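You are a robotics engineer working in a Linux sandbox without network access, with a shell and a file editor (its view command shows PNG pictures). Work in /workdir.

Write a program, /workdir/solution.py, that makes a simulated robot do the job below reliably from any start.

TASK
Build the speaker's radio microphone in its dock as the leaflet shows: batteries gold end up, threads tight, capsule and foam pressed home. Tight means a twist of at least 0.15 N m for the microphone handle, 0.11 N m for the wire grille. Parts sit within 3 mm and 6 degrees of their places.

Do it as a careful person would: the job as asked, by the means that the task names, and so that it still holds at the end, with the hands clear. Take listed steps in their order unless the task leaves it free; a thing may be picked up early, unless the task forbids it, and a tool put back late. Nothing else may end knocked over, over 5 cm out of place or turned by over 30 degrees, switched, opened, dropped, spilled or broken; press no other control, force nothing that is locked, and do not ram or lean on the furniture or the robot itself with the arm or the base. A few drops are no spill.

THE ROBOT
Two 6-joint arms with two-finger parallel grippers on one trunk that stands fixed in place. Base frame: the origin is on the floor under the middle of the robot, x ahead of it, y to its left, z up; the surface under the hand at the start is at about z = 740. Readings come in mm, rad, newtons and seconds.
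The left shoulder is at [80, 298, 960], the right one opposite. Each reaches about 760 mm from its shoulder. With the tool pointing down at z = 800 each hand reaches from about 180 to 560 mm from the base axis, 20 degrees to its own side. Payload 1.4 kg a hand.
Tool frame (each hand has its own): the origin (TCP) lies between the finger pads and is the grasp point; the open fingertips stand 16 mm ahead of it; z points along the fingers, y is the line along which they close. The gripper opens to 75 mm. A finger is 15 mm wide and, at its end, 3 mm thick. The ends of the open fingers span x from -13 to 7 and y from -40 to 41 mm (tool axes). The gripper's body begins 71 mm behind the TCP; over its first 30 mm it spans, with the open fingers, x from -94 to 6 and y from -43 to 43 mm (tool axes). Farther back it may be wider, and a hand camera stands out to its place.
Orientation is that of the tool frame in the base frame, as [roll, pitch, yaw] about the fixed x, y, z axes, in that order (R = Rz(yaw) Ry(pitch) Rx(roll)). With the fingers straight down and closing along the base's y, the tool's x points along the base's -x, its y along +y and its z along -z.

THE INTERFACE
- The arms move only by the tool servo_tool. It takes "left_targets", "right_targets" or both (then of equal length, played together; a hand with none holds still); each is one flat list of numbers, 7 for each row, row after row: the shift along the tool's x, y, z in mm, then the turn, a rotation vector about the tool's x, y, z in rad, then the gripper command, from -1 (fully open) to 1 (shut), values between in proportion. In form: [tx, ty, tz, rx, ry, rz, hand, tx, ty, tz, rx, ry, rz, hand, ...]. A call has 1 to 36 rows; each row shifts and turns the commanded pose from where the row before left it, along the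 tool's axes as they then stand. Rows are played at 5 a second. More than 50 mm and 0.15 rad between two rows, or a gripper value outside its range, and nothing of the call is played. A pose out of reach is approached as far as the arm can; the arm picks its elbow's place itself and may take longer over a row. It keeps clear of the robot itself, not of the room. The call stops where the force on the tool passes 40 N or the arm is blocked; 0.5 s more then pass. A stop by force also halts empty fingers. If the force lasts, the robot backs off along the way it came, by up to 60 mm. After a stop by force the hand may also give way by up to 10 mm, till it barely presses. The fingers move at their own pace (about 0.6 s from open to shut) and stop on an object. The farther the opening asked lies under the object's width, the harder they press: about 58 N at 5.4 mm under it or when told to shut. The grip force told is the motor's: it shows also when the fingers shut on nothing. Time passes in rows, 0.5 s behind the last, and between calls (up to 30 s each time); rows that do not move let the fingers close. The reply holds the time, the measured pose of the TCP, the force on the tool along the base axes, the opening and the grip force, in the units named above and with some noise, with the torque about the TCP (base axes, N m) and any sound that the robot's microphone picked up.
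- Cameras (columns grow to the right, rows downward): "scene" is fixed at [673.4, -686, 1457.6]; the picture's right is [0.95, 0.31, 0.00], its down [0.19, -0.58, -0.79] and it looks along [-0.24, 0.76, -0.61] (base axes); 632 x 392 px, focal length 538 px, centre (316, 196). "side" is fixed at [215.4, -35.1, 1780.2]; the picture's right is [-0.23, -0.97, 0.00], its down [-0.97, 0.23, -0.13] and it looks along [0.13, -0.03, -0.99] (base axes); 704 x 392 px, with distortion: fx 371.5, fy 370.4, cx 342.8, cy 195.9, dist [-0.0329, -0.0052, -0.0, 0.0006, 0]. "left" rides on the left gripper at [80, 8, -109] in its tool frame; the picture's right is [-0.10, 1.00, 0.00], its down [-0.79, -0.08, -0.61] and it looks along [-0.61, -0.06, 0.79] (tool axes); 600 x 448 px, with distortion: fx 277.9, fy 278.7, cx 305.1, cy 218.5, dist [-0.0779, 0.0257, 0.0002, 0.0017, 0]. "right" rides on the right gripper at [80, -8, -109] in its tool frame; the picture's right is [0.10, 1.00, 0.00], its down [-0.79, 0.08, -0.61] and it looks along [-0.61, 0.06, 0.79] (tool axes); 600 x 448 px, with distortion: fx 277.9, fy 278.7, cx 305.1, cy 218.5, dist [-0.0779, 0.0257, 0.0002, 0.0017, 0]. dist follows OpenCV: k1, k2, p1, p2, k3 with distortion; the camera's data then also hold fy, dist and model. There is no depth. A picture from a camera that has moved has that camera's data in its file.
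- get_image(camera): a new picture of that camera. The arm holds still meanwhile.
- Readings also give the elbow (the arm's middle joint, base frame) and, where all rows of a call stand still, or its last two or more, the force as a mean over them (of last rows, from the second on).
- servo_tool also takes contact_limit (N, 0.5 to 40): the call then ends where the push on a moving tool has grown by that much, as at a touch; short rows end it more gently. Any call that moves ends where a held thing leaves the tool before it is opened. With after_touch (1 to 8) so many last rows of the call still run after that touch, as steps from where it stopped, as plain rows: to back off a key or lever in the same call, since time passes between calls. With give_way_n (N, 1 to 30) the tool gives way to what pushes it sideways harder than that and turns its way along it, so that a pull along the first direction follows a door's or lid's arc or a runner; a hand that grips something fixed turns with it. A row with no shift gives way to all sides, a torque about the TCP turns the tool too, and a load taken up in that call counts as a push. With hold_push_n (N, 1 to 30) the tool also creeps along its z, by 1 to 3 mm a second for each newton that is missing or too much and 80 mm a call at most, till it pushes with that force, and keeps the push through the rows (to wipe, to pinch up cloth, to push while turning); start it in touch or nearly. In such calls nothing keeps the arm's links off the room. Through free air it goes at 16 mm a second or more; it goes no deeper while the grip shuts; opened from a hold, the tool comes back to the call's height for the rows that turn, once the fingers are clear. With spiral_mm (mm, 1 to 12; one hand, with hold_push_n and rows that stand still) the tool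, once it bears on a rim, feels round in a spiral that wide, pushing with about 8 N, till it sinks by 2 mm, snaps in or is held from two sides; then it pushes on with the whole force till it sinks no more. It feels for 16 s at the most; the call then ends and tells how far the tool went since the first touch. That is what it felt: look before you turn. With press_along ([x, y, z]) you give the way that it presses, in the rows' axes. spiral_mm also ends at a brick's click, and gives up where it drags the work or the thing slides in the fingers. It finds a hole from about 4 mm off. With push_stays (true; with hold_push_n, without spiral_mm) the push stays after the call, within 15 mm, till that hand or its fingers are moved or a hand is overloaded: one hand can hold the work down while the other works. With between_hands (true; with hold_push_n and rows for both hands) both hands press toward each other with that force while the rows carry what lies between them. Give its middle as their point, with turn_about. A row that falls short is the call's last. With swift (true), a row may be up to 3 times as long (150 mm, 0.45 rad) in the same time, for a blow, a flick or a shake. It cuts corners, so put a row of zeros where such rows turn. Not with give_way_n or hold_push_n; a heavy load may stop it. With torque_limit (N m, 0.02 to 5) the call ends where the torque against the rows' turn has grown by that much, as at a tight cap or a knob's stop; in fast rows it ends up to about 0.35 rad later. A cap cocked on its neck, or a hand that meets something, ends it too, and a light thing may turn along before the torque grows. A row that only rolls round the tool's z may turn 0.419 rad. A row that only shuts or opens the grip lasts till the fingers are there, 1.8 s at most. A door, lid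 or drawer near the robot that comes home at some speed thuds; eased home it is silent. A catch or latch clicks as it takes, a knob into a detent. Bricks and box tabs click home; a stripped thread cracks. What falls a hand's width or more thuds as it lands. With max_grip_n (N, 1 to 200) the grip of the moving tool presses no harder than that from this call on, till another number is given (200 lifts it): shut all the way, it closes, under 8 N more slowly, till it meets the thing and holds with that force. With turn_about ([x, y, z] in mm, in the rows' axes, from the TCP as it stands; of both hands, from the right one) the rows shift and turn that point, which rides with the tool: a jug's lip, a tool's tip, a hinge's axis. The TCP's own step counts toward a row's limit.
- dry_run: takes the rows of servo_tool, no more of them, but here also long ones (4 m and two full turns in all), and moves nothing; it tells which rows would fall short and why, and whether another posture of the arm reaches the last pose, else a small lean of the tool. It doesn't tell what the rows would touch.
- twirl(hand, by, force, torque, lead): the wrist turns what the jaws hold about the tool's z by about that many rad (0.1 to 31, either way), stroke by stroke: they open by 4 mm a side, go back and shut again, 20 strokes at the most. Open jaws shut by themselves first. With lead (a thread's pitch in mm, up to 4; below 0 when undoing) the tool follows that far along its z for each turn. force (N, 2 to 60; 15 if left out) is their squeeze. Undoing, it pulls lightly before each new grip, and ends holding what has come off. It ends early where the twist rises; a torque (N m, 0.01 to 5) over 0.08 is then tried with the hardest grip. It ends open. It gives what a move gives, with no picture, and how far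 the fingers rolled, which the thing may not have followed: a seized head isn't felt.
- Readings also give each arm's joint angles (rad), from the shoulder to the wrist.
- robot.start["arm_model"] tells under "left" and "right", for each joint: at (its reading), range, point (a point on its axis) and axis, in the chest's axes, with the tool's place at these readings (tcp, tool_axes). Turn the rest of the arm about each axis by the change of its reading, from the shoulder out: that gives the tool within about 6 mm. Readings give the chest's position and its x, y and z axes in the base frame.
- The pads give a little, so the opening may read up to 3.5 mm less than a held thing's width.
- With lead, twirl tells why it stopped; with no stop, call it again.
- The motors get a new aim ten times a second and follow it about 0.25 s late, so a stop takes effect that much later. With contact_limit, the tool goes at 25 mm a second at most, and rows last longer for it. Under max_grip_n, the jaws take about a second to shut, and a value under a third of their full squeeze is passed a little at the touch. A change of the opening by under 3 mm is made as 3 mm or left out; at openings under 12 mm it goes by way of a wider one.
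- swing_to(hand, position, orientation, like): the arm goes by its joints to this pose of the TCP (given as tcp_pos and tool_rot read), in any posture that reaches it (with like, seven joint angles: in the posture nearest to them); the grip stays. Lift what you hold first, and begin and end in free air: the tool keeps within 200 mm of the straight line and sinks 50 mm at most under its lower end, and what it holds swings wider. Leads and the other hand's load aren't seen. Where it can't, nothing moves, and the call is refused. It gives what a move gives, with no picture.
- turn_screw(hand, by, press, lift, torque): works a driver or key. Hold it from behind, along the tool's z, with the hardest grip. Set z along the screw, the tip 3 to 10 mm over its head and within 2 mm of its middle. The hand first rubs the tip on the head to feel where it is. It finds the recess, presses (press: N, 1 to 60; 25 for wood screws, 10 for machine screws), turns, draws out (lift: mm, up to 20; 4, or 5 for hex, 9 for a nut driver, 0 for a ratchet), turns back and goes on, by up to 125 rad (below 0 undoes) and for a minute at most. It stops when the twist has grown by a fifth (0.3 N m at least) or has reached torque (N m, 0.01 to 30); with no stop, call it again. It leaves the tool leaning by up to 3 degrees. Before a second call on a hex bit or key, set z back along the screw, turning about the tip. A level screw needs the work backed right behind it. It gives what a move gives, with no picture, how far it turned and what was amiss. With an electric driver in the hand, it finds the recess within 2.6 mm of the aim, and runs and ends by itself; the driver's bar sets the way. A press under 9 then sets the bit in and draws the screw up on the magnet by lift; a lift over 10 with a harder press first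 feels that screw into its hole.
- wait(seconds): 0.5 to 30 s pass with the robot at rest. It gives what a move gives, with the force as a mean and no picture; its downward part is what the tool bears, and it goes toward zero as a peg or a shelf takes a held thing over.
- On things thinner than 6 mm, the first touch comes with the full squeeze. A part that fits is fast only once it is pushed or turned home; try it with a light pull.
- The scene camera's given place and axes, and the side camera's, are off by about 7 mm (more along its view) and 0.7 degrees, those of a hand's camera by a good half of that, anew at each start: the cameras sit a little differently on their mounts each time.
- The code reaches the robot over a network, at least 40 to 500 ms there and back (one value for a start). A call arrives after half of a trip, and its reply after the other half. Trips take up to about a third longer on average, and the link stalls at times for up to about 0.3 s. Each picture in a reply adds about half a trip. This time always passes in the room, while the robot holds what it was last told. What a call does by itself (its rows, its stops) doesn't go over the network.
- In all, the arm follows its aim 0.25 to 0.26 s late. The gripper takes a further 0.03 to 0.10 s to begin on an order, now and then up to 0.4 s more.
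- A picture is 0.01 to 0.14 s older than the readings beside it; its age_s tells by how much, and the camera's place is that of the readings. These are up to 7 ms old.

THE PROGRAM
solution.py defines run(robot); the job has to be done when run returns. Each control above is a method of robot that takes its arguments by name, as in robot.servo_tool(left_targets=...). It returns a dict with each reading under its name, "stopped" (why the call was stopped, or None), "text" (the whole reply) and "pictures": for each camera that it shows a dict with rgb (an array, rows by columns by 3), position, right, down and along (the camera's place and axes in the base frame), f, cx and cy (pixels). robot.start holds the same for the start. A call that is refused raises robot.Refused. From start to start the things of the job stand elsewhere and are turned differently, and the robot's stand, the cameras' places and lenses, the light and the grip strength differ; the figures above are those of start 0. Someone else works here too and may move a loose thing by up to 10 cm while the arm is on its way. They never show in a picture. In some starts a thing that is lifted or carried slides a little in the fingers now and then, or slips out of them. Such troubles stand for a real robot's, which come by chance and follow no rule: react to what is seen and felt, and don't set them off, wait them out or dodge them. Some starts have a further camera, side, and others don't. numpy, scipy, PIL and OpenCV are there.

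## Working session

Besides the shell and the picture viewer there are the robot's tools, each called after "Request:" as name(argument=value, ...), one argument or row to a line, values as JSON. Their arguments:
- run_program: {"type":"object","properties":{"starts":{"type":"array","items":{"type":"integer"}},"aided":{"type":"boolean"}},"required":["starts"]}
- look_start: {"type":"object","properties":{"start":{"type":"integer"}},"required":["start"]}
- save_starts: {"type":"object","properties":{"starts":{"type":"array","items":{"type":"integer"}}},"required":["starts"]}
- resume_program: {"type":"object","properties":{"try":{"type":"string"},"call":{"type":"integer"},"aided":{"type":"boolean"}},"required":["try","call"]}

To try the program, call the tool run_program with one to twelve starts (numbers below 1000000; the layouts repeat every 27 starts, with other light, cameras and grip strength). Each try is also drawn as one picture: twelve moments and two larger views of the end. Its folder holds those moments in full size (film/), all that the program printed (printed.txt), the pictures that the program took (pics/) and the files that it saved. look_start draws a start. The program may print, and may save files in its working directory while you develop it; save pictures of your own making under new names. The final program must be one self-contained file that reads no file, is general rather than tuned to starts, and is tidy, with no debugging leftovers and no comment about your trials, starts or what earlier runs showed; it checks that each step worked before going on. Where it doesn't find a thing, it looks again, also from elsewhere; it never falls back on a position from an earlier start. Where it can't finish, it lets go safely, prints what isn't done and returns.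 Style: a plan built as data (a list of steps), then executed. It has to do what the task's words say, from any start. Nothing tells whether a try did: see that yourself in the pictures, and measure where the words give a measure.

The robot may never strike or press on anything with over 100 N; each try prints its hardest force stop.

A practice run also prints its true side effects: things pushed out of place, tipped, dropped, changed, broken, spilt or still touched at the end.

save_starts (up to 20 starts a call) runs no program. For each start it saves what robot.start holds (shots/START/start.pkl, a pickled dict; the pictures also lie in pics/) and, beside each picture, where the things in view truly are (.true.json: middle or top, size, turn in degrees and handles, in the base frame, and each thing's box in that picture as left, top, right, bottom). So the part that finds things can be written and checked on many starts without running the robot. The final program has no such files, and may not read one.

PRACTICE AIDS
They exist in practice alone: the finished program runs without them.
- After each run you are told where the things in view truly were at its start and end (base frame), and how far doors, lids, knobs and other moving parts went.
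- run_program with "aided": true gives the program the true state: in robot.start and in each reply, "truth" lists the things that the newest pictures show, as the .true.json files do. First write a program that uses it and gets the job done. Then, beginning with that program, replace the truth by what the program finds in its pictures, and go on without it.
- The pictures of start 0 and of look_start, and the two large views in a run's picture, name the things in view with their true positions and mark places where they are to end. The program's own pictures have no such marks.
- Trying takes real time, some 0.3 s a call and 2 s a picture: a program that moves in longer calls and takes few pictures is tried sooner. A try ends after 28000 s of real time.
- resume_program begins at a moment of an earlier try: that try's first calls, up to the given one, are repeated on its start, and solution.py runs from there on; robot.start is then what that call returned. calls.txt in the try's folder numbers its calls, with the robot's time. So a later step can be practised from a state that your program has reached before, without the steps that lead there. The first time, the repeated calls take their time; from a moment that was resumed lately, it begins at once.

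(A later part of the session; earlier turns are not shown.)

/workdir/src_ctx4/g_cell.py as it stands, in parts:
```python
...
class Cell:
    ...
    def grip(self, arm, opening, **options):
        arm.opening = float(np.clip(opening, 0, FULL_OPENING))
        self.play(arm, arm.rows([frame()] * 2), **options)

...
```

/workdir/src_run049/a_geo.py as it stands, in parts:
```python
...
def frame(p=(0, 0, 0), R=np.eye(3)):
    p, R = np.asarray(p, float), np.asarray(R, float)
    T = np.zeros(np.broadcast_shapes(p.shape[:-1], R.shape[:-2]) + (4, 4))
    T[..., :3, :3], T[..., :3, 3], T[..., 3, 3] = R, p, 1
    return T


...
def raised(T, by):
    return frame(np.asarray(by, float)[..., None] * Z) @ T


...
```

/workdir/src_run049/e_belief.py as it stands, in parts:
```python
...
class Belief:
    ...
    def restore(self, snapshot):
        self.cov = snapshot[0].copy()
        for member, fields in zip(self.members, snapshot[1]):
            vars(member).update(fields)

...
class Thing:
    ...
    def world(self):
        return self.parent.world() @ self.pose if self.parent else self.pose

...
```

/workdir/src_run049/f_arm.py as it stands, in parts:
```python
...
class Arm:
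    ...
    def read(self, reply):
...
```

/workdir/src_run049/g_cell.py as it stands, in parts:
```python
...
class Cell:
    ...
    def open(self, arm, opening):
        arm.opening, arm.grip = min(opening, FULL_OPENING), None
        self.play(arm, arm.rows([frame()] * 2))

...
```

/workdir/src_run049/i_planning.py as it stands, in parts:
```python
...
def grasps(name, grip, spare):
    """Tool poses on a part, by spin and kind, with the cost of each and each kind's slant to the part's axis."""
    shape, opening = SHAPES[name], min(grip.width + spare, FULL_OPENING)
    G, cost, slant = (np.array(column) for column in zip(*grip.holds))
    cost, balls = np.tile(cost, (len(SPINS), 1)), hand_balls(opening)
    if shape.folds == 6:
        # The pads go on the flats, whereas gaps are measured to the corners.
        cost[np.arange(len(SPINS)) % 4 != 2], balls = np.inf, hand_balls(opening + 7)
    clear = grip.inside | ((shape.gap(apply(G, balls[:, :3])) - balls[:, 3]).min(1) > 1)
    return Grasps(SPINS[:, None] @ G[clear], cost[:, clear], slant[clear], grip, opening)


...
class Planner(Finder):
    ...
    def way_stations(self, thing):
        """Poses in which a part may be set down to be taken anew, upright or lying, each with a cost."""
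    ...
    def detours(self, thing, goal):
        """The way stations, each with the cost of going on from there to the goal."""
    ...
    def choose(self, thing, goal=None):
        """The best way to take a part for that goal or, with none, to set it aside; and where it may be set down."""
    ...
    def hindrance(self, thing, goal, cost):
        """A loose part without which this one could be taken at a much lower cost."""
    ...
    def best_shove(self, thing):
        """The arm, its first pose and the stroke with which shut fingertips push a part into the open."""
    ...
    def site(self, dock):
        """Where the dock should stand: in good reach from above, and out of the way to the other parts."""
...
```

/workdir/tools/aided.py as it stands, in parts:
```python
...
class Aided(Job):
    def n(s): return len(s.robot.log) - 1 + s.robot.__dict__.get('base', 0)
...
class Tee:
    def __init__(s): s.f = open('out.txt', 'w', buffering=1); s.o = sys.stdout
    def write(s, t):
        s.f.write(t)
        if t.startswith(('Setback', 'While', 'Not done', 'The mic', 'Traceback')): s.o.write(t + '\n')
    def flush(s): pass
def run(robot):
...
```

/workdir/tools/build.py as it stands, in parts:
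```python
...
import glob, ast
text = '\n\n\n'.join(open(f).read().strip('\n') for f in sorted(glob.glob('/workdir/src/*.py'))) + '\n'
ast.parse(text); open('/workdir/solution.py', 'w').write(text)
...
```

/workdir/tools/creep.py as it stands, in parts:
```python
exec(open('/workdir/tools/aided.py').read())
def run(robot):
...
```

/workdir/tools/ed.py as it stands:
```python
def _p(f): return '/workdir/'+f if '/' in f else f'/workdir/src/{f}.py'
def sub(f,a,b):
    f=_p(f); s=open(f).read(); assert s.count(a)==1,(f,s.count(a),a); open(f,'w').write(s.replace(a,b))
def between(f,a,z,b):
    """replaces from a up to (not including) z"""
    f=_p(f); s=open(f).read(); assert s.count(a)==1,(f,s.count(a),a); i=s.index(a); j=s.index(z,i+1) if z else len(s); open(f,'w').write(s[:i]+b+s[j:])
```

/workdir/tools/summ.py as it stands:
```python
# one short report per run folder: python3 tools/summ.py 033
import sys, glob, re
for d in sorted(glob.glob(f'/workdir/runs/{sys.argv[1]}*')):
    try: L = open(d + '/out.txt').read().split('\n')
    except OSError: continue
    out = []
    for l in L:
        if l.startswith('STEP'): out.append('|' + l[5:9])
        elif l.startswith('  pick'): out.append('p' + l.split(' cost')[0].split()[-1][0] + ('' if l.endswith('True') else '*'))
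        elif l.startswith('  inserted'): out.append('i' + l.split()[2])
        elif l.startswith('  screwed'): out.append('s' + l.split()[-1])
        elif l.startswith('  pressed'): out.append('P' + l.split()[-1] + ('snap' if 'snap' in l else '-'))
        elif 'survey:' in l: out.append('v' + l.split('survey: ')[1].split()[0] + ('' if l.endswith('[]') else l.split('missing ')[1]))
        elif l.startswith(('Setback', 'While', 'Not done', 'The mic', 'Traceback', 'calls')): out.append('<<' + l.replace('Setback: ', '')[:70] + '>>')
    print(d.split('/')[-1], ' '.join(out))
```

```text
truly, at the start (base frame, mm): microphone dock middle [478.0, -66.0, 755.0], turned -176.0 degrees; battery barrel middle [331.0, 242.0, 778.0], turned 42.0 degrees; slim battery middle [437.0, -189.0, 765.0], turned -153.0 degrees; slim battery middle [568.0, -75.0, 765.0], turned -150.0 degrees; six-sided ring middle [528.0, 63.0, 744.0], turned 75.0 degrees; channel ring middle [307.0, -12.0, 744.0], turned -76.0 degrees; microphone handle middle [476.0, 194.0, 760.0], turned -67.0 degrees; microphone capsule middle [590.0, -159.0, 751.0], turned 86.0 degrees; wire grille middle [303.0, -272.0, 766.0], turned -32.0 degrees; foam windscreen middle [475.0, -286.0, 763.0], turned 20.0 degrees; cell holder middle [348.0, 113.0, 753.0], turned -90.0 degrees; folded blue t-shirt middle [339.0, -537.0, 769.0], turned -89.0 degrees; folded blue t-shirt middle [335.0, -535.0, 749.0], turned -91.0 degrees; capsule holder middle [348.0, -172.0, 748.0], turned -90.0 degrees; pizza box inner wall middle [376.0, 368.0, 741.0], turned to 0.0 degrees (shut 90.0, open 0.0); pizza box wall top middle [376.0, 396.0, 741.0], turned to -0.0 degrees (shut 90.0, open 0.0)
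truly, at the end (base frame, mm): microphone dock middle [365.0, -80.0, 755.0], turned -77.0 degrees; battery barrel middle [365.0, -80.0, 788.0], turned 102.0 degrees; slim battery middle [366.0, -87.0, 813.0], turned -49.0 degrees; slim battery middle [364.0, -72.0, 813.0], turned 178.0 degrees; six-sided ring middle [528.0, 63.0, 744.0], turned 75.0 degrees; channel ring middle [307.0, -12.0, 744.0], turned -76.0 degrees; microphone handle middle [365.0, -80.0, 867.0], turned 55.0 degrees; microphone capsule middle [590.0, -159.0, 751.0], turned 86.0 degrees; wire grille middle [303.0, -272.0, 766.0], turned -32.0 degrees; foam windscreen middle [475.0, -286.0, 763.0], turned 20.0 degrees; pizza box left side middle [265.0, 541.0, 741.0], turned to 0.0 degrees (shut 90.0, open 0.0); pizza box left front ear middle [265.0, 424.0, 741.0], turned to -0.0 degrees (shut 90.0, open 0.0); folded blue t-shirt middle [339.0, -537.0, 769.0], turned -89.0 degrees; folded blue t-shirt middle [335.0, -535.0, 749.0], turned -91.0 degrees; pizza box middle [376.0, 541.0, 741.0], turned 0.0 degrees; pizza box front wall middle [376.0, 424.0, 741.0], turned to -0.0 degrees (shut 90.0, open 0.0)
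truly, parts that move: pizza box inner wall turns from 90 (shut) to 0 (open) degrees: 0 at the start, 0 to 0 on the way, 0 at the end; pizza box wall top turns from 90 (shut) to 0 (open) degrees: -0 at the start, -0 to -0 on the way, -0 at the end; pizza box left front ear turns from 90 (shut) to 0 (open) degrees: -0 at the start, -0 to -0 on the way, -0 at the end; pizza box front wall turns from 90 (shut) to 0 (open) degrees: -0 at the start, -0 to -0 on the way, -0 at the end; pizza box right front ear turns from 90 (shut) to 0 (open) degrees: -0 at the start, -0 to -0 on the way, -0 at the end; pizza box left side turns from 90 (shut) to 0 (open) degrees: 0 at the start, 0 to 0 on the way, 0 at the end; pizza box left back ear turns from 90 (shut) to 0 (open) degrees: 0 at the start, 0 to 0 on the way, 0 at the end
al)
                                      ~~~~~~~~~~~^^^^^^^^^^^^^
  File "/workdir/src/i_planning.py", line 204, in choose
    kinds = [(grasps(thing.name, grip, spare), penalty)
              ~~~~~~^^^^^^^^^^^^^^^^^^^^^^^^^
  File "/workdir/src/i_planning.py", line 58, in grasps
    cost[np.arange(len(SPINS)) % 4 != 2], balls = np.inf, hand_balls(opening + 7)
    ~~~~^^^^^^^^^^^^^^^^^^^^^^^^^^^^^^^^
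OverflowError: cannot convert float infinity to integer

Setback: cannot convert float infinity to integer.
Traceback dir/src/l_job.py", line 31, in do
    self.place(thing, self.things[PARTS.index(step.host)], frame(step.seat))
    ~~~~~~~~~~^^^^^^^^^^^^^^^^^^^^^^^^^^^^^^^^^^^^^^^^^^^^^^^^^^^^^^^^^^^^^^
  File "/workdir/src/k_mating.py", line 73, in place
    arm = self.fetch(thing, Goal(raised(host.world() @ seat, mate.release), rise))
  File "/workdir/src/j_handling.py", line 171, in fetch
    part, (choice, stations) = thing, self.choose(thing, goal)
                                      ~~~~~~~~~~~^^^^^^^^^^^^^
  File "/workdir/src/i_planning.py", line 204, in choose
    kinds = [(grasps(thing.name, grip, spare), penalty)
              ~~~~~~^^^^^^^^^^^^^^^^^^^^^^^^^
  File "/workdir/src/i_planning.py", line 58, in grasps
    cost[np.arange(len(SPINS)) % 4 != 2], balls = np.inf, hand_balls(opening + 7)
    ~~~~^^^^^^^^^^^^^^^^^^^^^^^^^^^^^^^^
OverflowError: cannot convert float infinity to integer

Setback: cannot convert float infinity to integer.
Traceback dir/src/l_job.py", line 31, in do
    self.place(thing, self.things[PARTS.index(step.host)], frame(step.seat))
    ~~~~~~~~~~^^^^^^^^^^^^^^^^^^^^^^^^^^^^^^^^^^^^^^^^^^^^^^^^^^^^^^^^^^^^^^
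  File "/workdir/src/k_mating.py", line 73, in place
    arm = self.fetch(thing, Goal(raised(host.world() @ seat, mate.release), rise))
  File "/workdir/src/j_handling.py", line 171, in fetch
    part, (choice, stations) = thing, self.choose(thing, goal)
                                      ~~~~~~~~~~~^^^^^^^^^^^^^
  File "/workdir/src/i_planning.py", line 204, in choose
    kinds = [(grasps(thing.name, grip, spare), penalty)
              ~~~~~~^^^^^^^^^^^^^^^^^^^^^^^^^
  File "/workdir/src/i_planning.py", line 58, in grasps
    cost[np.arange(len(SPINS)) % 4 != 2], balls = np.inf, hand_balls(opening + 7)
    ~~~~^^^^^^^^^^^^^^^^^^^^^^^^^^^^^^^^
OverflowError: cannot convert float infinity to integer

Setback: cannot convert float infinity to integer.
Not done: six-sided ring, channel ring, capsule, grille, foam.

start 66: the program ran to its end; ended at 2962 s after 959 calls; force stops 0; side effects: rm barrel on the floor; picture: runs/049_start66/film.png
truly, at the start (base frame, mm): microphone dock middle [342.0, -58.0, 755.0], turned 110.0 degrees; battery barrel middle [311.0, 130.0, 778.0], turned -52.0 degrees; slim battery middle [483.0, -138.0, 765.0], turned 104.0 degrees; slim battery middle [520.0, -113.0, 765.0], turned 78.0 degrees; six-sided ring middle [551.0, 45.0, 744.0], turned 132.0 degrees; channel ring middle [472.0, 53.0, 744.0], turned 50.0 degrees; microphone handle middle [343.0, 207.0, 760.0], turned -171.0 degrees; microphone capsule middle [475.0, -209.0, 751.0], turned -87.0 degrees; wire grille middle [464.0, -45.0, 766.0], turned -30.0 degrees; foam windscreen middle [466.0, -271.0, 763.0], turned 89.0 degrees; cell holder middle [398.0, 113.0, 753.0], turned -90.0 degrees; folded blue t-shirt middle [389.0, -537.0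, 769.0], turned -89.0 degrees; pizza box inner wall middle [426.0, 368.0, 741.0], turned to 0.0 degrees (shut 90.0, open 0.0); folded blue t-shirt middle [385.0, -535.0, 749.0], turned -91.0 degrees; pizza box wall top middle [426.0, 396.0, 741.0], turned to -0.0 degrees (shut 90.0, open 0.0); pizza box left front ear middle [315.0, 424.0, 741.0], turned to -0.0 degrees (shut 90.0, open 0.0)
truly, at the end (base frame, mm): microphone dock middle [342.0, -58.0, 755.0], turned 110.0 degrees; battery barrel middle [310.0, -277.0, 18.0], turned -105.0 degrees; slim battery middle [483.0, -138.0, 765.0], turned 104.0 degrees; slim battery middle [520.0, -113.0, 765.0], turned 78.0 degrees; six-sided ring middle [551.0, 45.0, 744.0], turned 132.0 degrees; channel ring middle [472.0, 53.0, 744.0], turned 50.0 degrees; microphone handle middle [343.0, 207.0, 760.0], turned -171.0 degrees; microphone capsule middle [475.0, -209.0, 751.0], turned -87.0 degrees; wire grille middle [464.0, -45.0, 766.0], turned -30.0 degrees; foam windscreen middle [466.0, -271.0, 763.0], turned 89.0 degrees; folded blue t-shirt middle [389.0, -537.0, 769.0], turned -89.0 degrees; pizza box left side middle [315.0, 541.0, 741.0], turned to 0.0 degrees (shut 90.0, open 0.0); pizza box left front ear middle [315.0, 424.0, 741.0], turned to -0.0 degrees (shut 90.0, open 0.0); folded blue t-shirt middle [385.0, -535.0, 749.0], turned -91.0 degrees; pizza box left back ear middle [315.0, 657.0, 741.0], turned to 0.0 degrees (shut 90.0, open 0.0); pizza box middle [426.0, 541.0, 741.0], turned 0.0 degrees
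truly, parts that move: pizza box inner wall turns from 90 (shut) to 0 (open) degrees: 0 at the start, 0 to 0 on the way, 0 at the end; pizza box wall top turns from 90 (shut) to 0 (open) degrees: -0 at the start, -0 to -0 on the way, -0 at the end; pizza box left front ear turns from 90 (shut) to 0 (open) degrees: -0 at the start, -0 to -0 on the way, -0 at the end; pizza box front wall turns from 90 (shut) to 0 (open) degrees: -0 at the start, -0 to -0 on the way, -0 at the end; pizza box right front ear turns from 90 (shut) to 0 (open) degrees: -0 at the start, -0 to -0 on the way, -0 at the end; pizza box left side turns from 90 (shut) to 0 (open) degrees: 0 at the start, 0 to 0 on the way, 0 at the end; pizza box left back ear turns from 90 (shut) to 0 (open) degrees: 0 at the start, 0 to 0 on the way, 0 at the end; pizza box right side turns from 90 (shut) to 0 (open) degrees: 0 at the start, 0 to 0 on the way, 0 at the end
Setback: the left arm was stopped: stopped in row 4 (left hand): the held thing left the tool; the commanded pose is now the measured one.
Setback: the barrel is not found.
Setback: the barrel is not found.
Setback: the barrel is not found.
Setback: the barrel is not found.
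Setback: the barrel is not found.
Setback: the barrel is not found.
Not done: barrel, battery, battery, handle, six-sided ring, channel ring, capsule, grille, foam.

start 67: the program ran to its end; ended at 549 s after 261 calls; force stops 0; side effects: none; picture: runs/049_start67/film.png
truly, at the start (base frame, mm): microphone dock middle [436.0, 36.0, 755.0], turned -4.0 degrees; battery barrel middle [544.0, 294.0, 778.0], turned 21.0 degrees; slim battery middle [421.0, -84.0, 765.0], turned 83.0 degrees; slim battery middle [459.0, 160.0, 765.0], turned -98.0 degrees; six-sided ring middle [519.0, 165.0, 744.0], turned 103.0 degrees; channel ring middle [569.0, 72.0, 744.0], turned -25.0 degrees; microphone handle middle [289.0, 28.0, 760.0], turned 134.0 degrees; microphone capsule middle [419.0, -183.0, 751.0], turned 4.0 degrees; wire grille middle [359.0, -166.0, 766.0], turned 0.0 degrees; foam windscreen middle [557.0, -78.0, 763.0], turned -92.0 degrees; capsule holder middle [348.0, -72.0, 748.0], turned -90.0 degrees; pizza box left front ear middle [265.0, 524.0, 741.0], turned to -0.0 degrees (shut 90.0, open 0.0); pizza box inner wall middle [376.0, 468.0, 741.0], turned to 0.0 degrees (shut 90.0, open 0.0); pizza box wall top middle [376.0, 496.0, 741.0], turned to -0.0 degrees (shut 90.0, open 0.0); pizza box front wall middle [376.0, 524.0, 741.0], turned to -0.0 degrees (shut 90.0, open 0.0); pizza box left side middle [265.0, 641.0, 741.0], turned to 0.0 degrees (shut 90.0, open 0.0)
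truly, at the end (base frame, mm): microphone dock middle [382.0, 376.0, 755.0], turned 88.0 degrees; battery barrel middle [382.0, 376.0, 788.0], turned 86.0 degrees; slim battery middle [381.0, 368.0, 813.0], turned 30.0 degrees; six-sided ring middle [519.0, 165.0, 744.0], turned 103.0 degrees; channel ring middle [569.0, 72.0, 744.0], turned -25.0 degrees; microphone handle middle [382.0, 376.0, 867.0], turned 154.0 degrees; microphone capsule middle [419.0, -183.0, 751.0], turned 4.0 degrees; wire grille middle [359.0, -166.0, 766.0], turned 0.0 degrees; foam windscreen middle [557.0, -78.0, 763.0], turned -92.0 degrees; folded blue t-shirt middle [339.0, -437.0, 769.0], turned -89.0 degrees; pizza box left front ear middle [265.0, 524.0, 741.0], turned to -0.0 degrees (shut 90.0, open 0.0); folded blue t-shirt middle [335.0, -435.0, 749.0], turned -91.0 degrees; pizza box left side middle [265.0, 641.0, 741.0], turned to 0.0 degrees (shut 90.0, open 0.0); pizza box wall top middle [376.0, 496.0, 741.0], turned to -0.0 degrees (shut 90.0, open 0.0); pizza box inner wall middle [376.0, 468.0, 741.0], turned to 0.0 degrees (shut 90.0, open 0.0); pizza box front wall middle [376.0, 524.0, 741.0], turned to -0.0 degrees (shut 90.0, open 0.0)
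truly, parts that move: pizza box left front ear turns from 90 (shut) to 0 (open) degrees: -0 at the start, -0 to -0 on the way, -0 at the end; pizza box inner wall turns from 90 (shut) to 0 (open) degrees: 0 at the start, 0 to 0 on the way, 0 at the end; pizza box wall top turns from 90 (shut) to 0 (open) degrees: -0 at the start, -0 to -0 on the way, -0 at the end; pizza box front wall turns from 90 (shut) to 0 (open) degrees: -0 at the start, -0 to -0 on the way, -0 at the end; pizza box left side turns from 90 (shut) to 0 (open) degrees: 0 at the start, 0 to 0 on the way, 0 at the end; pizza box right front ear turns from 90 (shut) to 0 (open) degrees: -0 at the start, -0 to -0 on the way, -0 at the end
al)
                                      ~~~~~~~~~~~^^^^^^^^^^^^^
  File "/workdir/src/i_planning.py", line 204, in choose
    kinds = [(grasps(thing.name, grip, spare), penalty)
              ~~~~~~^^^^^^^^^^^^^^^^^^^^^^^^^
  File "/workdir/src/i_planning.py", line 58, in grasps
    cost[np.arange(len(SPINS)) % 4 != 2], balls = np.inf, hand_balls(opening + 7)
    ~~~~^^^^^^^^^^^^^^^^^^^^^^^^^^^^^^^^
OverflowError: cannot convert float infinity to integer

Setback: cannot convert float infinity to integer.
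Traceback dir/src/l_job.py", line 31, in do
    self.place(thing, self.things[PARTS.index(step.host)], frame(step.seat))
    ~~~~~~~~~~^^^^^^^^^^^^^^^^^^^^^^^^^^^^^^^^^^^^^^^^^^^^^^^^^^^^^^^^^^^^^^
  File "/workdir/src/k_mating.py", line 73, in place
    arm = self.fetch(thing, Goal(raised(host.world() @ seat, mate.release), rise))
  File "/workdir/src/j_handling.py", line 171, in fetch
    part, (choice, stations) = thing, self.choose(thing, goal)
                                      ~~~~~~~~~~~^^^^^^^^^^^^^
  File "/workdir/src/i_planning.py", line 204, in choose
    kinds = [(grasps(thing.name, grip, spare), penalty)
              ~~~~~~^^^^^^^^^^^^^^^^^^^^^^^^^
  File "/workdir/src/i_planning.py", line 58, in grasps
    cost[np.arange(len(SPINS)) % 4 != 2], balls = np.inf, hand_balls(opening + 7)
    ~~~~^^^^^^^^^^^^^^^^^^^^^^^^^^^^^^^^
OverflowError: cannot convert float infinity to integer

Setback: cannot convert float infinity to integer.
Traceback dir/src/l_job.py", line 31, in do
    self.place(thing, self.things[PARTS.index(step.host)], frame(step.seat))
    ~~~~~~~~~~^^^^^^^^^^^^^^^^^^^^^^^^^^^^^^^^^^^^^^^^^^^^^^^^^^^^^^^^^^^^^^
  File "/workdir/src/k_mating.py", line 73, in place
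    arm = self.fetch(thing, Goal(raised(host.world() @ seat, mate.release), rise))
  File "/workdir/src/j_handling.py", line 171, in fetch
    part, (choice, stations) = thing, self.choose(thing, goal)
                                      ~~~~~~~~~~~^^^^^^^^^^^^^
  File "/workdir/src/i_planning.py", line 204, in choose
    kinds = [(grasps(thing.name, grip, spare), penalty)
              ~~~~~~^^^^^^^^^^^^^^^^^^^^^^^^^
  File "/workdir/src/i_planning.py", line 58, in grasps
    cost[np.arange(len(SPINS)) % 4 != 2], balls = np.inf, hand_balls(opening + 7)
    ~~~~^^^^^^^^^^^^^^^^^^^^^^^^^^^^^^^^
OverflowError: cannot convert float infinity to integer

Setback: cannot convert float infinity to integer.
Not done: six-sided ring, channel ring, capsule, grille, foam.

start 68: the program ran to its end; ended at 558 s after 307 calls; force stops 0; side effects: none; picture: runs/049_start68/film.png
truly, at the start (base frame, mm): microphone dock middle [428.0, 79.0, 755.0], turned -97.0 degrees; battery barrel middle [264.0, 299.0, 778.0], turned -68.0 degrees; slim battery middle [328.0, 88.0, 765.0], turned 150.0 degrees; slim battery middle [520.0, 209.0, 765.0], turned 127.0 degrees; six-sided ring middle [568.0, 48.0, 744.0], turned 33.0 degrees; channel ring middle [444.0, 208.0, 744.0], turned 21.0 degrees; microphone handle middle [253.0, 205.0, 760.0], turned -56.0 degrees; microphone capsule middle [253.0, 78.0, 751.0], turned 48.0 degrees; wire grille middle [538.0, -42.0, 766.0], turned 152.0 degrees; foam windscreen middle [364.0, -127.0, 763.0], turned 67.0 degrees; capsule holder middle [348.0, -22.0, 748.0], turned -90.0 degrees; cell holder middle [348.0, 263.0, 753.0], turned -90.0 degrees; folded blue t-shirt middle [339.0, -387.0, 769.0], turned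 -89.0 degrees; folded blue t-shirt middle [335.0, -385.0, 749.0], turned -91.0 degrees; pizza box inner wall middle [376.0, 518.0, 741.0], turned to 0.0 degrees (shut 90.0, open 0.0)
truly, at the end (base frame, mm): microphone dock middle [298.0, 407.0, 755.0], turned -91.0 degrees; battery barrel middle [298.0, 407.0, 788.0], turned -92.0 degrees; slim battery middle [299.0, 414.0, 813.0], turned -62.0 degrees; slim battery middle [298.0, 399.0, 813.0], turned -142.0 degrees; six-sided ring middle [568.0, 48.0, 744.0], turned 33.0 degrees; channel ring middle [444.0, 208.0, 744.0], turned 21.0 degrees; microphone handle middle [298.0, 407.0, 867.0], turned -118.0 degrees; microphone capsule middle [253.0, 78.0, 751.0], turned 48.0 degrees; wire grille middle [538.0, -42.0, 766.0], turned 152.0 degrees; foam windscreen middle [364.0, -127.0, 763.0], turned 67.0 degrees; folded blue t-shirt middle [339.0, -387.0, 769.0], turned -89.0 degrees; pizza box left front ear middle [265.0, 574.0, 741.0], turned to -0.0 degrees (shut 90.0, open 0.0); folded blue t-shirt middle [335.0, -385.0, 749.0], turned -91.0 degrees; pizza box inner wall middle [376.0, 518.0, 741.0], turned to 0.0 degrees (shut 90.0, open 0.0); pizza box wall top middle [376.0, 546.0, 741.0], turned to -0.0 degrees (shut 90.0, open 0.0); pizza box front wall middle [376.0, 574.0, 741.0], turned to -0.0 degrees (shut 90.0, open 0.0)
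truly, parts that move: pizza box inner wall turns from 90 (shut) to 0 (open) degrees: 0 at the start, 0 to 0 on the way, 0 at the end; pizza box wall top turns from 90 (shut) to 0 (open) degrees: -0 at the start, -0 to -0 on the way, -0 at the end; pizza box left front ear turns from 90 (shut) to 0 (open) degrees: -0 at the start, -0 to -0 on the way, -0 at the end; pizza box front wall turns from 90 (shut) to 0 (open) degrees: -0 at the start, -0 to -0 on the way, -0 at the end; pizza box left side turns from 90 (shut) to 0 (open) degrees: 0 at the start, 0 to 0 on the way, 0 at the end; pizza box right front ear turns from 90 (shut) to 0 (open) degrees: -0 at the start, -0 to -0 on the way, -0 at the end
al)
                                      ~~~~~~~~~~~^^^^^^^^^^^^^
  File "/workdir/src/i_planning.py", line 204, in choose
    kinds = [(grasps(thing.name, grip, spare), penalty)
              ~~~~~~^^^^^^^^^^^^^^^^^^^^^^^^^
  File "/workdir/src/i_planning.py", line 58, in grasps
    cost[np.arange(len(SPINS)) % 4 != 2], balls = np.inf, hand_balls(opening + 7)
    ~~~~^^^^^^^^^^^^^^^^^^^^^^^^^^^^^^^^
OverflowError: cannot convert float infinity to integer

Setback: cannot convert float infinity to integer.
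Traceback dir/src/l_job.py", line 31, in do
    self.place(thing, self.things[PARTS.index(step.host)], frame(step.seat))
    ~~~~~~~~~~^^^^^^^^^^^^^^^^^^^^^^^^^^^^^^^^^^^^^^^^^^^^^^^^^^^^^^^^^^^^^^
  File "/workdir/src/k_mating.py", line 73, in place
    arm = self.fetch(thing, Goal(raised(host.world() @ seat, mate.release), rise))
  File "/workdir/src/j_handling.py", line 171, in fetch
    part, (choice, stations) = thing, self.choose(thing, goal)
                                      ~~~~~~~~~~~^^^^^^^^^^^^^
  File "/workdir/src/i_planning.py", line 204, in choose
    kinds = [(grasps(thing.name, grip, spare), penalty)
              ~~~~~~^^^^^^^^^^^^^^^^^^^^^^^^^
  File "/workdir/src/i_planning.py", line 58, in grasps
    cost[np.arange(len(SPINS)) % 4 != 2], balls = np.inf, hand_balls(opening + 7)
    ~~~~^^^^^^^^^^^^^^^^^^^^^^^^^^^^^^^^
OverflowError: cannot convert float infinity to integer

Setback: cannot convert float infinity to integer.
Traceback dir/src/l_job.py", line 31, in do
    self.place(thing, self.things[PARTS.index(step.host)], frame(step.seat))
    ~~~~~~~~~~^^^^^^^^^^^^^^^^^^^^^^^^^^^^^^^^^^^^^^^^^^^^^^^^^^^^^^^^^^^^^^
  File "/workdir/src/k_mating.py", line 73, in place
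    arm = self.fetch(thing, Goal(raised(host.world() @ seat, mate.release), rise))
  File "/workdir/src/j_handling.py", line 171, in fetch
    part, (choice, stations) = thing, self.choose(thing, goal)
                                      ~~~~~~~~~~~^^^^^^^^^^^^^
  File "/workdir/src/i_planning.py", line 204, in choose
    kinds = [(grasps(thing.name, grip, spare), penalty)
              ~~~~~~^^^^^^^^^^^^^^^^^^^^^^^^^
  File "/workdir/src/i_planning.py", line 58, in grasps
    cost[np.arange(len(SPINS)) % 4 != 2], balls = np.inf, hand_balls(opening + 7)
    ~~~~^^^^^^^^^^^^^^^^^^^^^^^^^^^^^^^^
OverflowError: cannot convert float infinity to integer

Setback: cannot convert float infinity to integer.
Not done: six-sided ring, channel ring, capsule, grille, foam.

start 69: the program ran to its end; ended at 488 s after 284 calls; force stops 0; side effects: none; picture: runs/049_start69/film.png
truly, at the start (base frame, mm): microphone dock middle [512.0, 185.0, 755.0], turned -1.0 degrees; battery barrel middle [412.0, 172.0, 778.0], turned -118.0 degrees; slim battery middle [290.0, 81.0, 765.0], turned -83.0 degrees; slim battery middle [518.0, -125.0, 765.0], turned 143.0 degrees; six-sided ring middle [570.0, 314.0, 744.0], turned 82.0 degrees; channel ring middle [397.0, 79.0, 744.0], turned -73.0 degrees; microphone handle middle [307.0, 142.0, 760.0], turned -180.0 degrees; microphone capsule middle [474.0, 53.0, 751.0], turned 159.0 degrees; wire grille middle [361.0, -106.0, 766.0], turned 119.0 degrees; foam windscreen middle [256.0, 16.0, 763.0], turned 58.0 degrees; capsule holder middle [348.0, -22.0, 748.0], turned -90.0 degrees; cell holder middle [348.0, 263.0, 753.0], turned -90.0 degrees; pizza box inner wall middle [376.0, 518.0, 741.0],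 turned to 0.0 degrees (shut 90.0, open 0.0); folded blue t-shirt middle [339.0, -387.0, 769.0], turned -89.0 degrees; folded blue t-shirt middle [335.0, -385.0, 749.0], turned -91.0 degrees; pizza box wall top middle [376.0, 546.0, 741.0], turned to -0.0 degrees (shut 90.0, open 0.0)
truly, at the end (base frame, mm): microphone dock middle [330.0, 404.0, 755.0], turned 85.0 degrees; battery barrel middle [330.0, 403.0, 788.0], turned -97.0 degrees; slim battery middle [331.0, 411.0, 813.0], turned -12.0 degrees; slim battery middle [329.0, 396.0, 813.0], turned -169.0 degrees; six-sided ring middle [570.0, 314.0, 744.0], turned 82.0 degrees; channel ring middle [397.0, 79.0, 744.0], turned -73.0 degrees; microphone handle middle [330.0, 403.0, 867.0], turned -136.0 degrees; microphone capsule middle [474.0, 53.0, 751.0], turned 159.0 degrees; wire grille middle [361.0, -106.0, 766.0], turned 119.0 degrees; foam windscreen middle [256.0, 16.0, 763.0], turned 58.0 degrees; pizza box left front ear middle [265.0, 574.0, 741.0], turned to -0.0 degrees (shut 90.0, open 0.0); folded blue t-shirt middle [339.0, -387.0, 769.0], turned -89.0 degrees; folded blue t-shirt middle [335.0, -385.0, 749.0], turned -91.0 degrees; pizza box inner wall middle [376.0, 518.0, 741.0], turned to 0.0 degrees (shut 90.0, open 0.0); pizza box wall top middle [376.0, 546.0, 741.0], turned to -0.0 degrees (shut 90.0, open 0.0); pizza box front wall middle [376.0, 574.0, 741.0], turned to -0.0 degrees (shut 90.0, open 0.0)
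truly, parts that move: pizza box inner wall turns from 90 (shut) to 0 (open) degrees: 0 at the start, 0 to 0 on the way, 0 at the end; pizza box wall top turns from 90 (shut) to 0 (open) degrees: -0 at the start, -0 to -0 on the way, -0 at the end; pizza box left front ear turns from 90 (shut) to 0 (open) degrees: -0 at the start, -0 to -0 on the way, -0 at the end; pizza box front wall turns from 90 (shut) to 0 (open) degrees: -0 at the start, -0 to -0 on the way, -0 at the end; pizza box left side turns from 90 (shut) to 0 (open) degrees: 0 at the start, 0 to 0 on the way, 0 at the end; pizza box right front ear turns from 90 (shut) to 0 (open) degrees: -0 at the start, -0 to -0 on the way, -0 at the end; pizza box left back ear turns from 90 (shut) to 0 (open) degrees: 0 at the start, 0 to 0 on the way, 0 at the end
al)
                                      ~~~~~~~~~~~^^^^^^^^^^^^^
  File "/workdir/src/i_planning.py", line 204, in choose
    kinds = [(grasps(thing.name, grip, spare), penalty)
              ~~~~~~^^^^^^^^^^^^^^^^^^^^^^^^^
  File "/workdir/src/i_planning.py", line 58, in grasps
    cost[np.arange(len(SPINS)) % 4 != 2], balls = np.inf, hand_balls(opening + 7)
    ~~~~^^^^^^^^^^^^^^^^^^^^^^^^^^^^^^^^
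OverflowError: cannot convert float infinity to integer

Setback: cannot convert float infinity to integer.
Traceback dir/src/l_job.py", line 31, in do
    self.place(thing, self.things[PARTS.index(step.host)], frame(step.seat))
    ~~~~~~~~~~^^^^^^^^^^^^^^^^^^^^^^^^^^^^^^^^^^^^^^^^^^^^^^^^^^^^^^^^^^^^^^
  File "/workdir/src/k_mating.py", line 73, in place
    arm = self.fetch(thing, Goal(raised(host.world() @ seat, mate.release), rise))
  File "/workdir/src/j_handling.py", line 171, in fetch
    part, (choice, stations) = thing, self.choose(thing, goal)
                                      ~~~~~~~~~~~^^^^^^^^^^^^^
  File "/workdir/src/i_planning.py", line 204, in choose
    kinds = [(grasps(thing.name, grip, spare), penalty)
              ~~~~~~^^^^^^^^^^^^^^^^^^^^^^^^^
  File "/workdir/src/i_planning.py", line 58, in grasps
    cost[np.arange(len(SPINS)) % 4 != 2], balls = np.inf, hand_balls(opening + 7)
    ~~~~^^^^^^^^^^^^^^^^^^^^^^^^^^^^^^^^
OverflowError: cannot convert float infinity to integer

Setback: cannot convert float infinity to integer.
Traceback dir/src/l_job.py", line 31, in do
    self.place(thing, self.things[PARTS.index(step.host)], frame(step.seat))
    ~~~~~~~~~~^^^^^^^^^^^^^^^^^^^^^^^^^^^^^^^^^^^^^^^^^^^^^^^^^^^^^^^^^^^^^^
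  File "/workdir/src/k_mating.py", line 73, in place
    arm = self.fetch(thing, Goal(raised(host.world() @ seat, mate.release), rise))
  File "/workdir/src/j_handling.py", line 171, in fetch
    part, (choice, stations) = thing, self.choose(thing, goal)
                                      ~~~~~~~~~~~^^^^^^^^^^^^^
  File "/workdir/src/i_planning.py", line 204, in choose
    kinds = [(grasps(thing.name, grip, spare), penalty)
              ~~~~~~^^^^^^^^^^^^^^^^^^^^^^^^^
  File "/workdir/src/i_planning.py", line 58, in grasps
    cost[np.arange(len(SPINS)) % 4 != 2], balls = np.inf, hand_balls(opening + 7)
    ~~~~^^^^^^^^^^^^^^^^^^^^^^^^^^^^^^^^
OverflowError: cannot convert float infinity to integer

Setback: cannot convert float infinity to integer.
Not done: six-sided ring, channel ring, capsule, grille, foam.

start 70: the program ran to its end; ended at 748 s after 393 calls; force stops 0; side effects: none; picture: runs/049_start70/film.png
truly, at the start (base frame, mm): microphone dock middle [402.0, -94.0, 755.0], turned -11.0 degrees; battery barrel middle [198.0, -29.0, 778.0], turned -150.0 degrees; slim battery middle [522.0, -6.0, 765.0], turned -92.0 degrees; slim battery middle [232.0, 73.0, 765.0], turned 179.0 degrees; six-sided ring middle [446.0, 54.0, 744.0], turned 48.0 degrees; channel ring middle [412.0, -331.0, 744.0], turned 156.0 degrees; microphone handle middle [440.0, 183.0, 760.0], turned -128.0 degrees; microphone capsule middle [501.0, -88.0, 751.0], turned -113.0 degrees; wire grille middle [266.0, -120.0, 766.0], turned -41.0 degrees; foam windscreen middle [495.0, -253.0, 763.0], turned 103.0 degrees; capsule holder middle [298.0, -222.0, 748.0], turned -90.0 degrees; cell holder middle [298.0, 63.0, 753.0], turned -90.0 degrees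; pizza box inner wall middle [326.0, 318.0, 741.0], turned to 0.0 degrees (shut 90.0, open 0.0); pizza box wall top middle [326.0, 346.0, 741.0], turned to -0.0 degrees (shut 90.0, open 0.0); pizza box front wall middle [326.0, 374.0, 741.0], turned to -0.0 degrees (shut 90.0, open 0.0); pizza box left front ear middle [215.0, 374.0, 741.0], turned to -0.0 degrees (shut 90.0, open 0.0)
truly, at the end (base frame, mm): microphone dock middle [389.0, -232.0, 755.0], turned -92.0 degrees; battery barrel middle [389.0, -232.0, 788.0], turned -94.0 degrees; slim battery middle [388.0, -240.0, 813.0], turned 100.0 degrees; slim battery middle [390.0, -224.0, 813.0], turned 163.0 degrees; six-sided ring middle [446.0, 54.0, 744.0], turned 48.0 degrees; channel ring middle [412.0, -331.0, 744.0], turned 156.0 degrees; microphone handle middle [389.0, -232.0, 867.0], turned -156.0 degrees; microphone capsule middle [501.0, -88.0, 751.0], turned -113.0 degrees; wire grille middle [266.0, -120.0, 766.0], turned -41.0 degrees; foam windscreen middle [495.0, -253.0, 763.0], turned 103.0 degrees; folded blue t-shirt middle [289.0, -587.0, 769.0], turned -89.0 degrees; pizza box left side middle [215.0, 491.0, 741.0], turned to 0.0 degrees (shut 90.0, open 0.0); folded blue t-shirt middle [285.0, -585.0, 749.0], turned -91.0 degrees; pizza box middle [326.0, 491.0, 741.0], turned 0.0 degrees; pizza box left back ear middle [215.0, 607.0, 741.0], turned to 0.0 degrees (shut 90.0, open 0.0); pizza box left front ear middle [215.0, 374.0, 741.0], turned to -0.0 degrees (shut 90.0, open 0.0)
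truly, parts that move: pizza box inner wall turns from 90 (shut) to 0 (open) degrees: 0 at the start, 0 to 0 on the way, 0 at the end; pizza box wall top turns from 90 (shut) to 0 (open) degrees: -0 at the start, -0 to -0 on the way, -0 at the end; pizza box front wall turns from 90 (shut) to 0 (open) degrees: -0 at the start, -0 to -0 on the way, -0 at the end; pizza box left front ear turns from 90 (shut) to 0 (open) degrees: -0 at the start, -0 to -0 on the way, -0 at the end; pizza box right front ear turns from 90 (shut) to 0 (open) degrees: -0 at the start, -0 to -0 on the way, -0 at the end; pizza box left side turns from 90 (shut) to 0 (open) degrees: 0 at the start, 0 to 0 on the way, 0 at the end; pizza box left back ear turns from 90 (shut) to 0 (open) degrees: 0 at the start, 0 to 0 on the way, 0 at the end; pizza box back wall turns from 90 (shut) to 0 (open) degrees: -0 at the start, -0 to -0 on the way, -0 at the end
al)
                                      ~~~~~~~~~~~^^^^^^^^^^^^^
  File "/workdir/src/i_planning.py", line 204, in choose
    kinds = [(grasps(thing.name, grip, spare), penalty)
              ~~~~~~^^^^^^^^^^^^^^^^^^^^^^^^^
  File "/workdir/src/i_planning.py", line 58, in grasps
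    cost[np.arange(len(SPINS)) % 4 != 2], balls = np.inf, hand_balls(opening + 7)
    ~~~~^^^^^^^^^^^^^^^^^^^^^^^^^^^^^^^^
OverflowError: cannot convert float infinity to integer

Setback: cannot convert float infinity to integer.
Traceback dir/src/l_job.py", line 31, in do
    self.place(thing, self.things[PARTS.index(step.host)], frame(step.seat))
    ~~~~~~~~~~^^^^^^^^^^^^^^^^^^^^^^^^^^^^^^^^^^^^^^^^^^^^^^^^^^^^^^^^^^^^^^
  File "/workdir/src/k_mating.py", line 73, in place
    arm = self.fetch(thing, Goal(raised(host.world() @ seat, mate.release), rise))
  File "/workdir/src/j_handling.py", line 171, in fetch
    part, (choice, stations) = thing, self.choose(thing, goal)
                                      ~~~~~~~~~~~^^^^^^^^^^^^^
  File "/workdir/src/i_planning.py", line 204, in choose
    kinds = [(grasps(thing.name, grip, spare), penalty)
              ~~~~~~^^^^^^^^^^^^^^^^^^^^^^^^^
  File "/workdir/src/i_planning.py", line 58, in grasps
    cost[np.arange(len(SPINS)) % 4 != 2], balls = np.inf, hand_balls(opening + 7)
    ~~~~^^^^^^^^^^^^^^^^^^^^^^^^^^^^^^^^
OverflowError: cannot convert float infinity to integer

Setback: cannot convert float infinity to integer.
Traceback dir/src/l_job.py", line 31, in do
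    self.place(thing, self.things[PARTS.index(step.host)], frame(step.seat))
    ~~~~~~~~~~^^^^^^^^^^^^^^^^^^^^^^^^^^^^^^^^^^^^^^^^^^^^^^^^^^^^^^^^^^^^^^
  File "/workdir/src/k_mating.py", line 73, in place
    arm = self.fetch(thing, Goal(raised(host.world() @ seat, mate.release), rise))
  File "/workdir/src/j_handling.py", line 171, in fetch
    part, (choice, stations) = thing, self.choose(thing, goal)
                                      ~~~~~~~~~~~^^^^^^^^^^^^^
  File "/workdir/src/i_planning.py", line 204, in choose
    kinds = [(grasps(thing.name, grip, spare), penalty)
              ~~~~~~^^^^^^^^^^^^^^^^^^^^^^^^^
  File "/workdir/src/i_planning.py", line 58, in grasps
    cost[np.arange(len(SPINS)) % 4 != 2], balls = np.inf, hand_balls(opening + 7)
    ~~~~^^^^^^^^^^^^^^^^^^^^^^^^^^^^^^^^
OverflowError: cannot convert float infinity to integer

Setback: cannot convert float infinity to integer.
Not done: six-sided ring, channel ring, capsule, grille, foam.
```

```bash
cd /workdir && python3 - <<'E'
exec(open('tools/ed.py').read())
sub('i_planning', "G, cost, slant = (np.array(column) for column in zip(*grip.holds))", "G, cost, slant = (np.array(column, float) for column in zip(*grip.holds))")
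s = open('tools/aided.py').read()
s = s.replace("        if t.startswith(('Setback', 'While', 'Not done', 'The mic', 'Traceback')): s.o.write(t + '\\n')", "        if t.startswith(('Setback', 'While', 'Not done', 'The mic', 'Traceback')) and t[:40] not in s.said: s.said.add(t[:40]); s.o.write(t[-150:] + '\\n')")
s = s.replace("s.o = sys.stdout", "s.o = sys.stdout; s.said = set()")
open('tools/aided.py', 'w').write(s)
E
cat > tools/smoke.py <<'E'
# offline smoke test of the planner on a saved state; run before every batch
exec(open('/workdir/tools/aided.py').read())
import ast, builtins
class R: start = {}
cps = sorted(glob.glob('/workdir/runs/048_start33/cp_*.pkl'), key=lambda f: int(f.split('cp_')[1][:-4]))
for k, (st, f) in enumerate(zip(PLAN, cps)):
    c = restore(f, R()); t = c.things[k]; t0 = time.process_time()
    if st.host is None: goal = Goal(c.site(t), 40)
    else: goal = Goal(raised(c.things[PARTS.index(st.host)].world() @ frame(st.seat), MATES[t.name].release), 30)
    ch, sts = c.choose(t, goal); c.choose(t); c.way_stations(t)
    if k in (2, 5): c.hindrance(t, goal, 30); c.best_shove(t); c.detours(t, goal)
    print(t.name[:6], '%.1f' % ch.cost, ch.direct, '%.0fs' % (time.process_time() - t0), end=' | ')
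src = '\n'.join(open(f).read() for f in sorted(glob.glob('/workdir/src/*.py'))); tree = ast.parse(src)
stored = {n.id for n in ast.walk(tree) if isinstance(n, ast.Name) and not isinstance(n.ctx, ast.Load)} | {a.arg for a in ast.walk(tree) if isinstance(a, ast.arg)} | {n.name for n in ast.walk(tree) if isinstance(n, ast.ExceptHandler)}
loaded = {n.id for n in ast.walk(tree) if isinstance(n, ast.Name) and isinstance(n.ctx, ast.Load)}
attrs = {n.attr for n in ast.walk(tree) if isinstance(n, ast.Attribute)}
print('\nundefined', loaded - stored - set(vars(mic)) - set(vars(builtins)), 'unused', [n for n in vars(mic) if n not in loaded and not n.startswith('__') and n not in ('run', 'Aided')], [n.name for n in ast.walk(tree) if isinstance(n, ast.FunctionDef) and n.name not in loaded | attrs and not n.name.startswith('__') and "'%s'" % n.name not in src])
selfs = {n.attr for n in ast.walk(tree) if isinstance(n, ast.Attribute) and isinstance(n.value, ast.Name) and n.value.id == 'self' and isinstance(n.ctx, ast.Load)}
print('unknown self.', selfs - {n.attr for n in ast.walk(tree) if isinstance(n, ast.Attribute) and isinstance(n.ctx, ast.Store)} - {n.name for n in ast.walk(tree) if isinstance(n, ast.FunctionDef)})
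E
python3 tools/smoke.py; python3 tools/summ.py 049 | sed 's/|six-.*//' | cut -c1-330
```

```text
dock 0.9 True 1s | barrel 1.0 True 2s | batter 10.1 False 12s | batter 1.0 True 2s | handle 14.8 False 7s | six-si 8.0 False 2s | channe 14.5 False 1s | capsul 4.9 True 1s | grille 2.5 True 2s | foam 6.0 True 1s | 
undefined {'sink', 'rock'} unused [] []
unknown self. set()
049_start54 v14 |dock pl |barr pl i5 |batt pl i5 |batt pl i11 |hand pr i2 <<the right arm was stopped: stopped in row 1 (right hand): the arm was >> v6 |hand pr i19 <<the right arm was stopped: stopped in row 3 (right hand): the arm was >> <<the right arm was stopped: stopped in row 8 (right hand): the arm was >> <<the right arm
049_start55 v14 |dock pr <<the right arm was stopped: stopped in row 10 (right hand): the arm was>> v3 |dock pr |barr pl* pr i28 <<the part does not go in.>> <<the barrel cannot be put there as it is held.>> <<the barrel cannot be put there as it is held.>> <<the barrel cannot be put there as it is held.>> <<the barrel cannot be
049_start56 v14 |dock pl |barr pl i6 |batt pl i6 |batt pl i38 <<the part does not go in.>> v6 |batt pl i7 |hand pl i21 s12.8 
049_start58 v14 |dock pl |barr pl i7 |batt pl i10 |batt pl i6 |hand pl i7 s12.7 
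049_start59 v14 |dock pr |barr pl i5 |batt pl i8 |batt pl i21 |hand pl i12 s12.8 
049_start62 v14 |dock pl |barr pl i8 |batt pl i5 |batt pl i6 |hand pl i23 s12.7 
049_start63 v14 |dock pr |barr pl i4 |batt pr i9 |batt pr i9 |hand pl i11 s12.7 
049_start66 v14 |dock |barr pl <<the left arm was stopped: stopped in row 4 (left hand): the held thing>> v45['barrel'] |barr <<the barrel is not found.>> v45['barrel'] |barr <<the barrel is not found.>> v45['barrel'] |barr <<the barrel is not found.>> v45['barrel'] |barr <<the barrel is not found.>> v45['barrel'] |barr <<the ba
049_start67 v14 |dock pl |barr pl i5 |batt pl i8 |batt pl i5 |hand pl i8 s12.8 
049_start68 v14 |dock pl |barr pl i9 |batt pl i10 |batt pl i5 |hand pl i9 s12.7 
049_start69 v14 |dock pl |barr pl i5 |batt pr* pl i8 |batt pl i18 |hand pl i10 s12.8 
049_start70 v14 |dock pr |barr pr <<the barrel is not where it should be.>> v3 |barr pr <<the barrel is not where it should be.>> v3 |barr pr i5 |batt pr i7 |batt pr i46 <<the part does not go in.>> v6 |batt pr i5 |hand pl <<the handle has slipped out.>> v3 |hand pl i10 s12.7 
```

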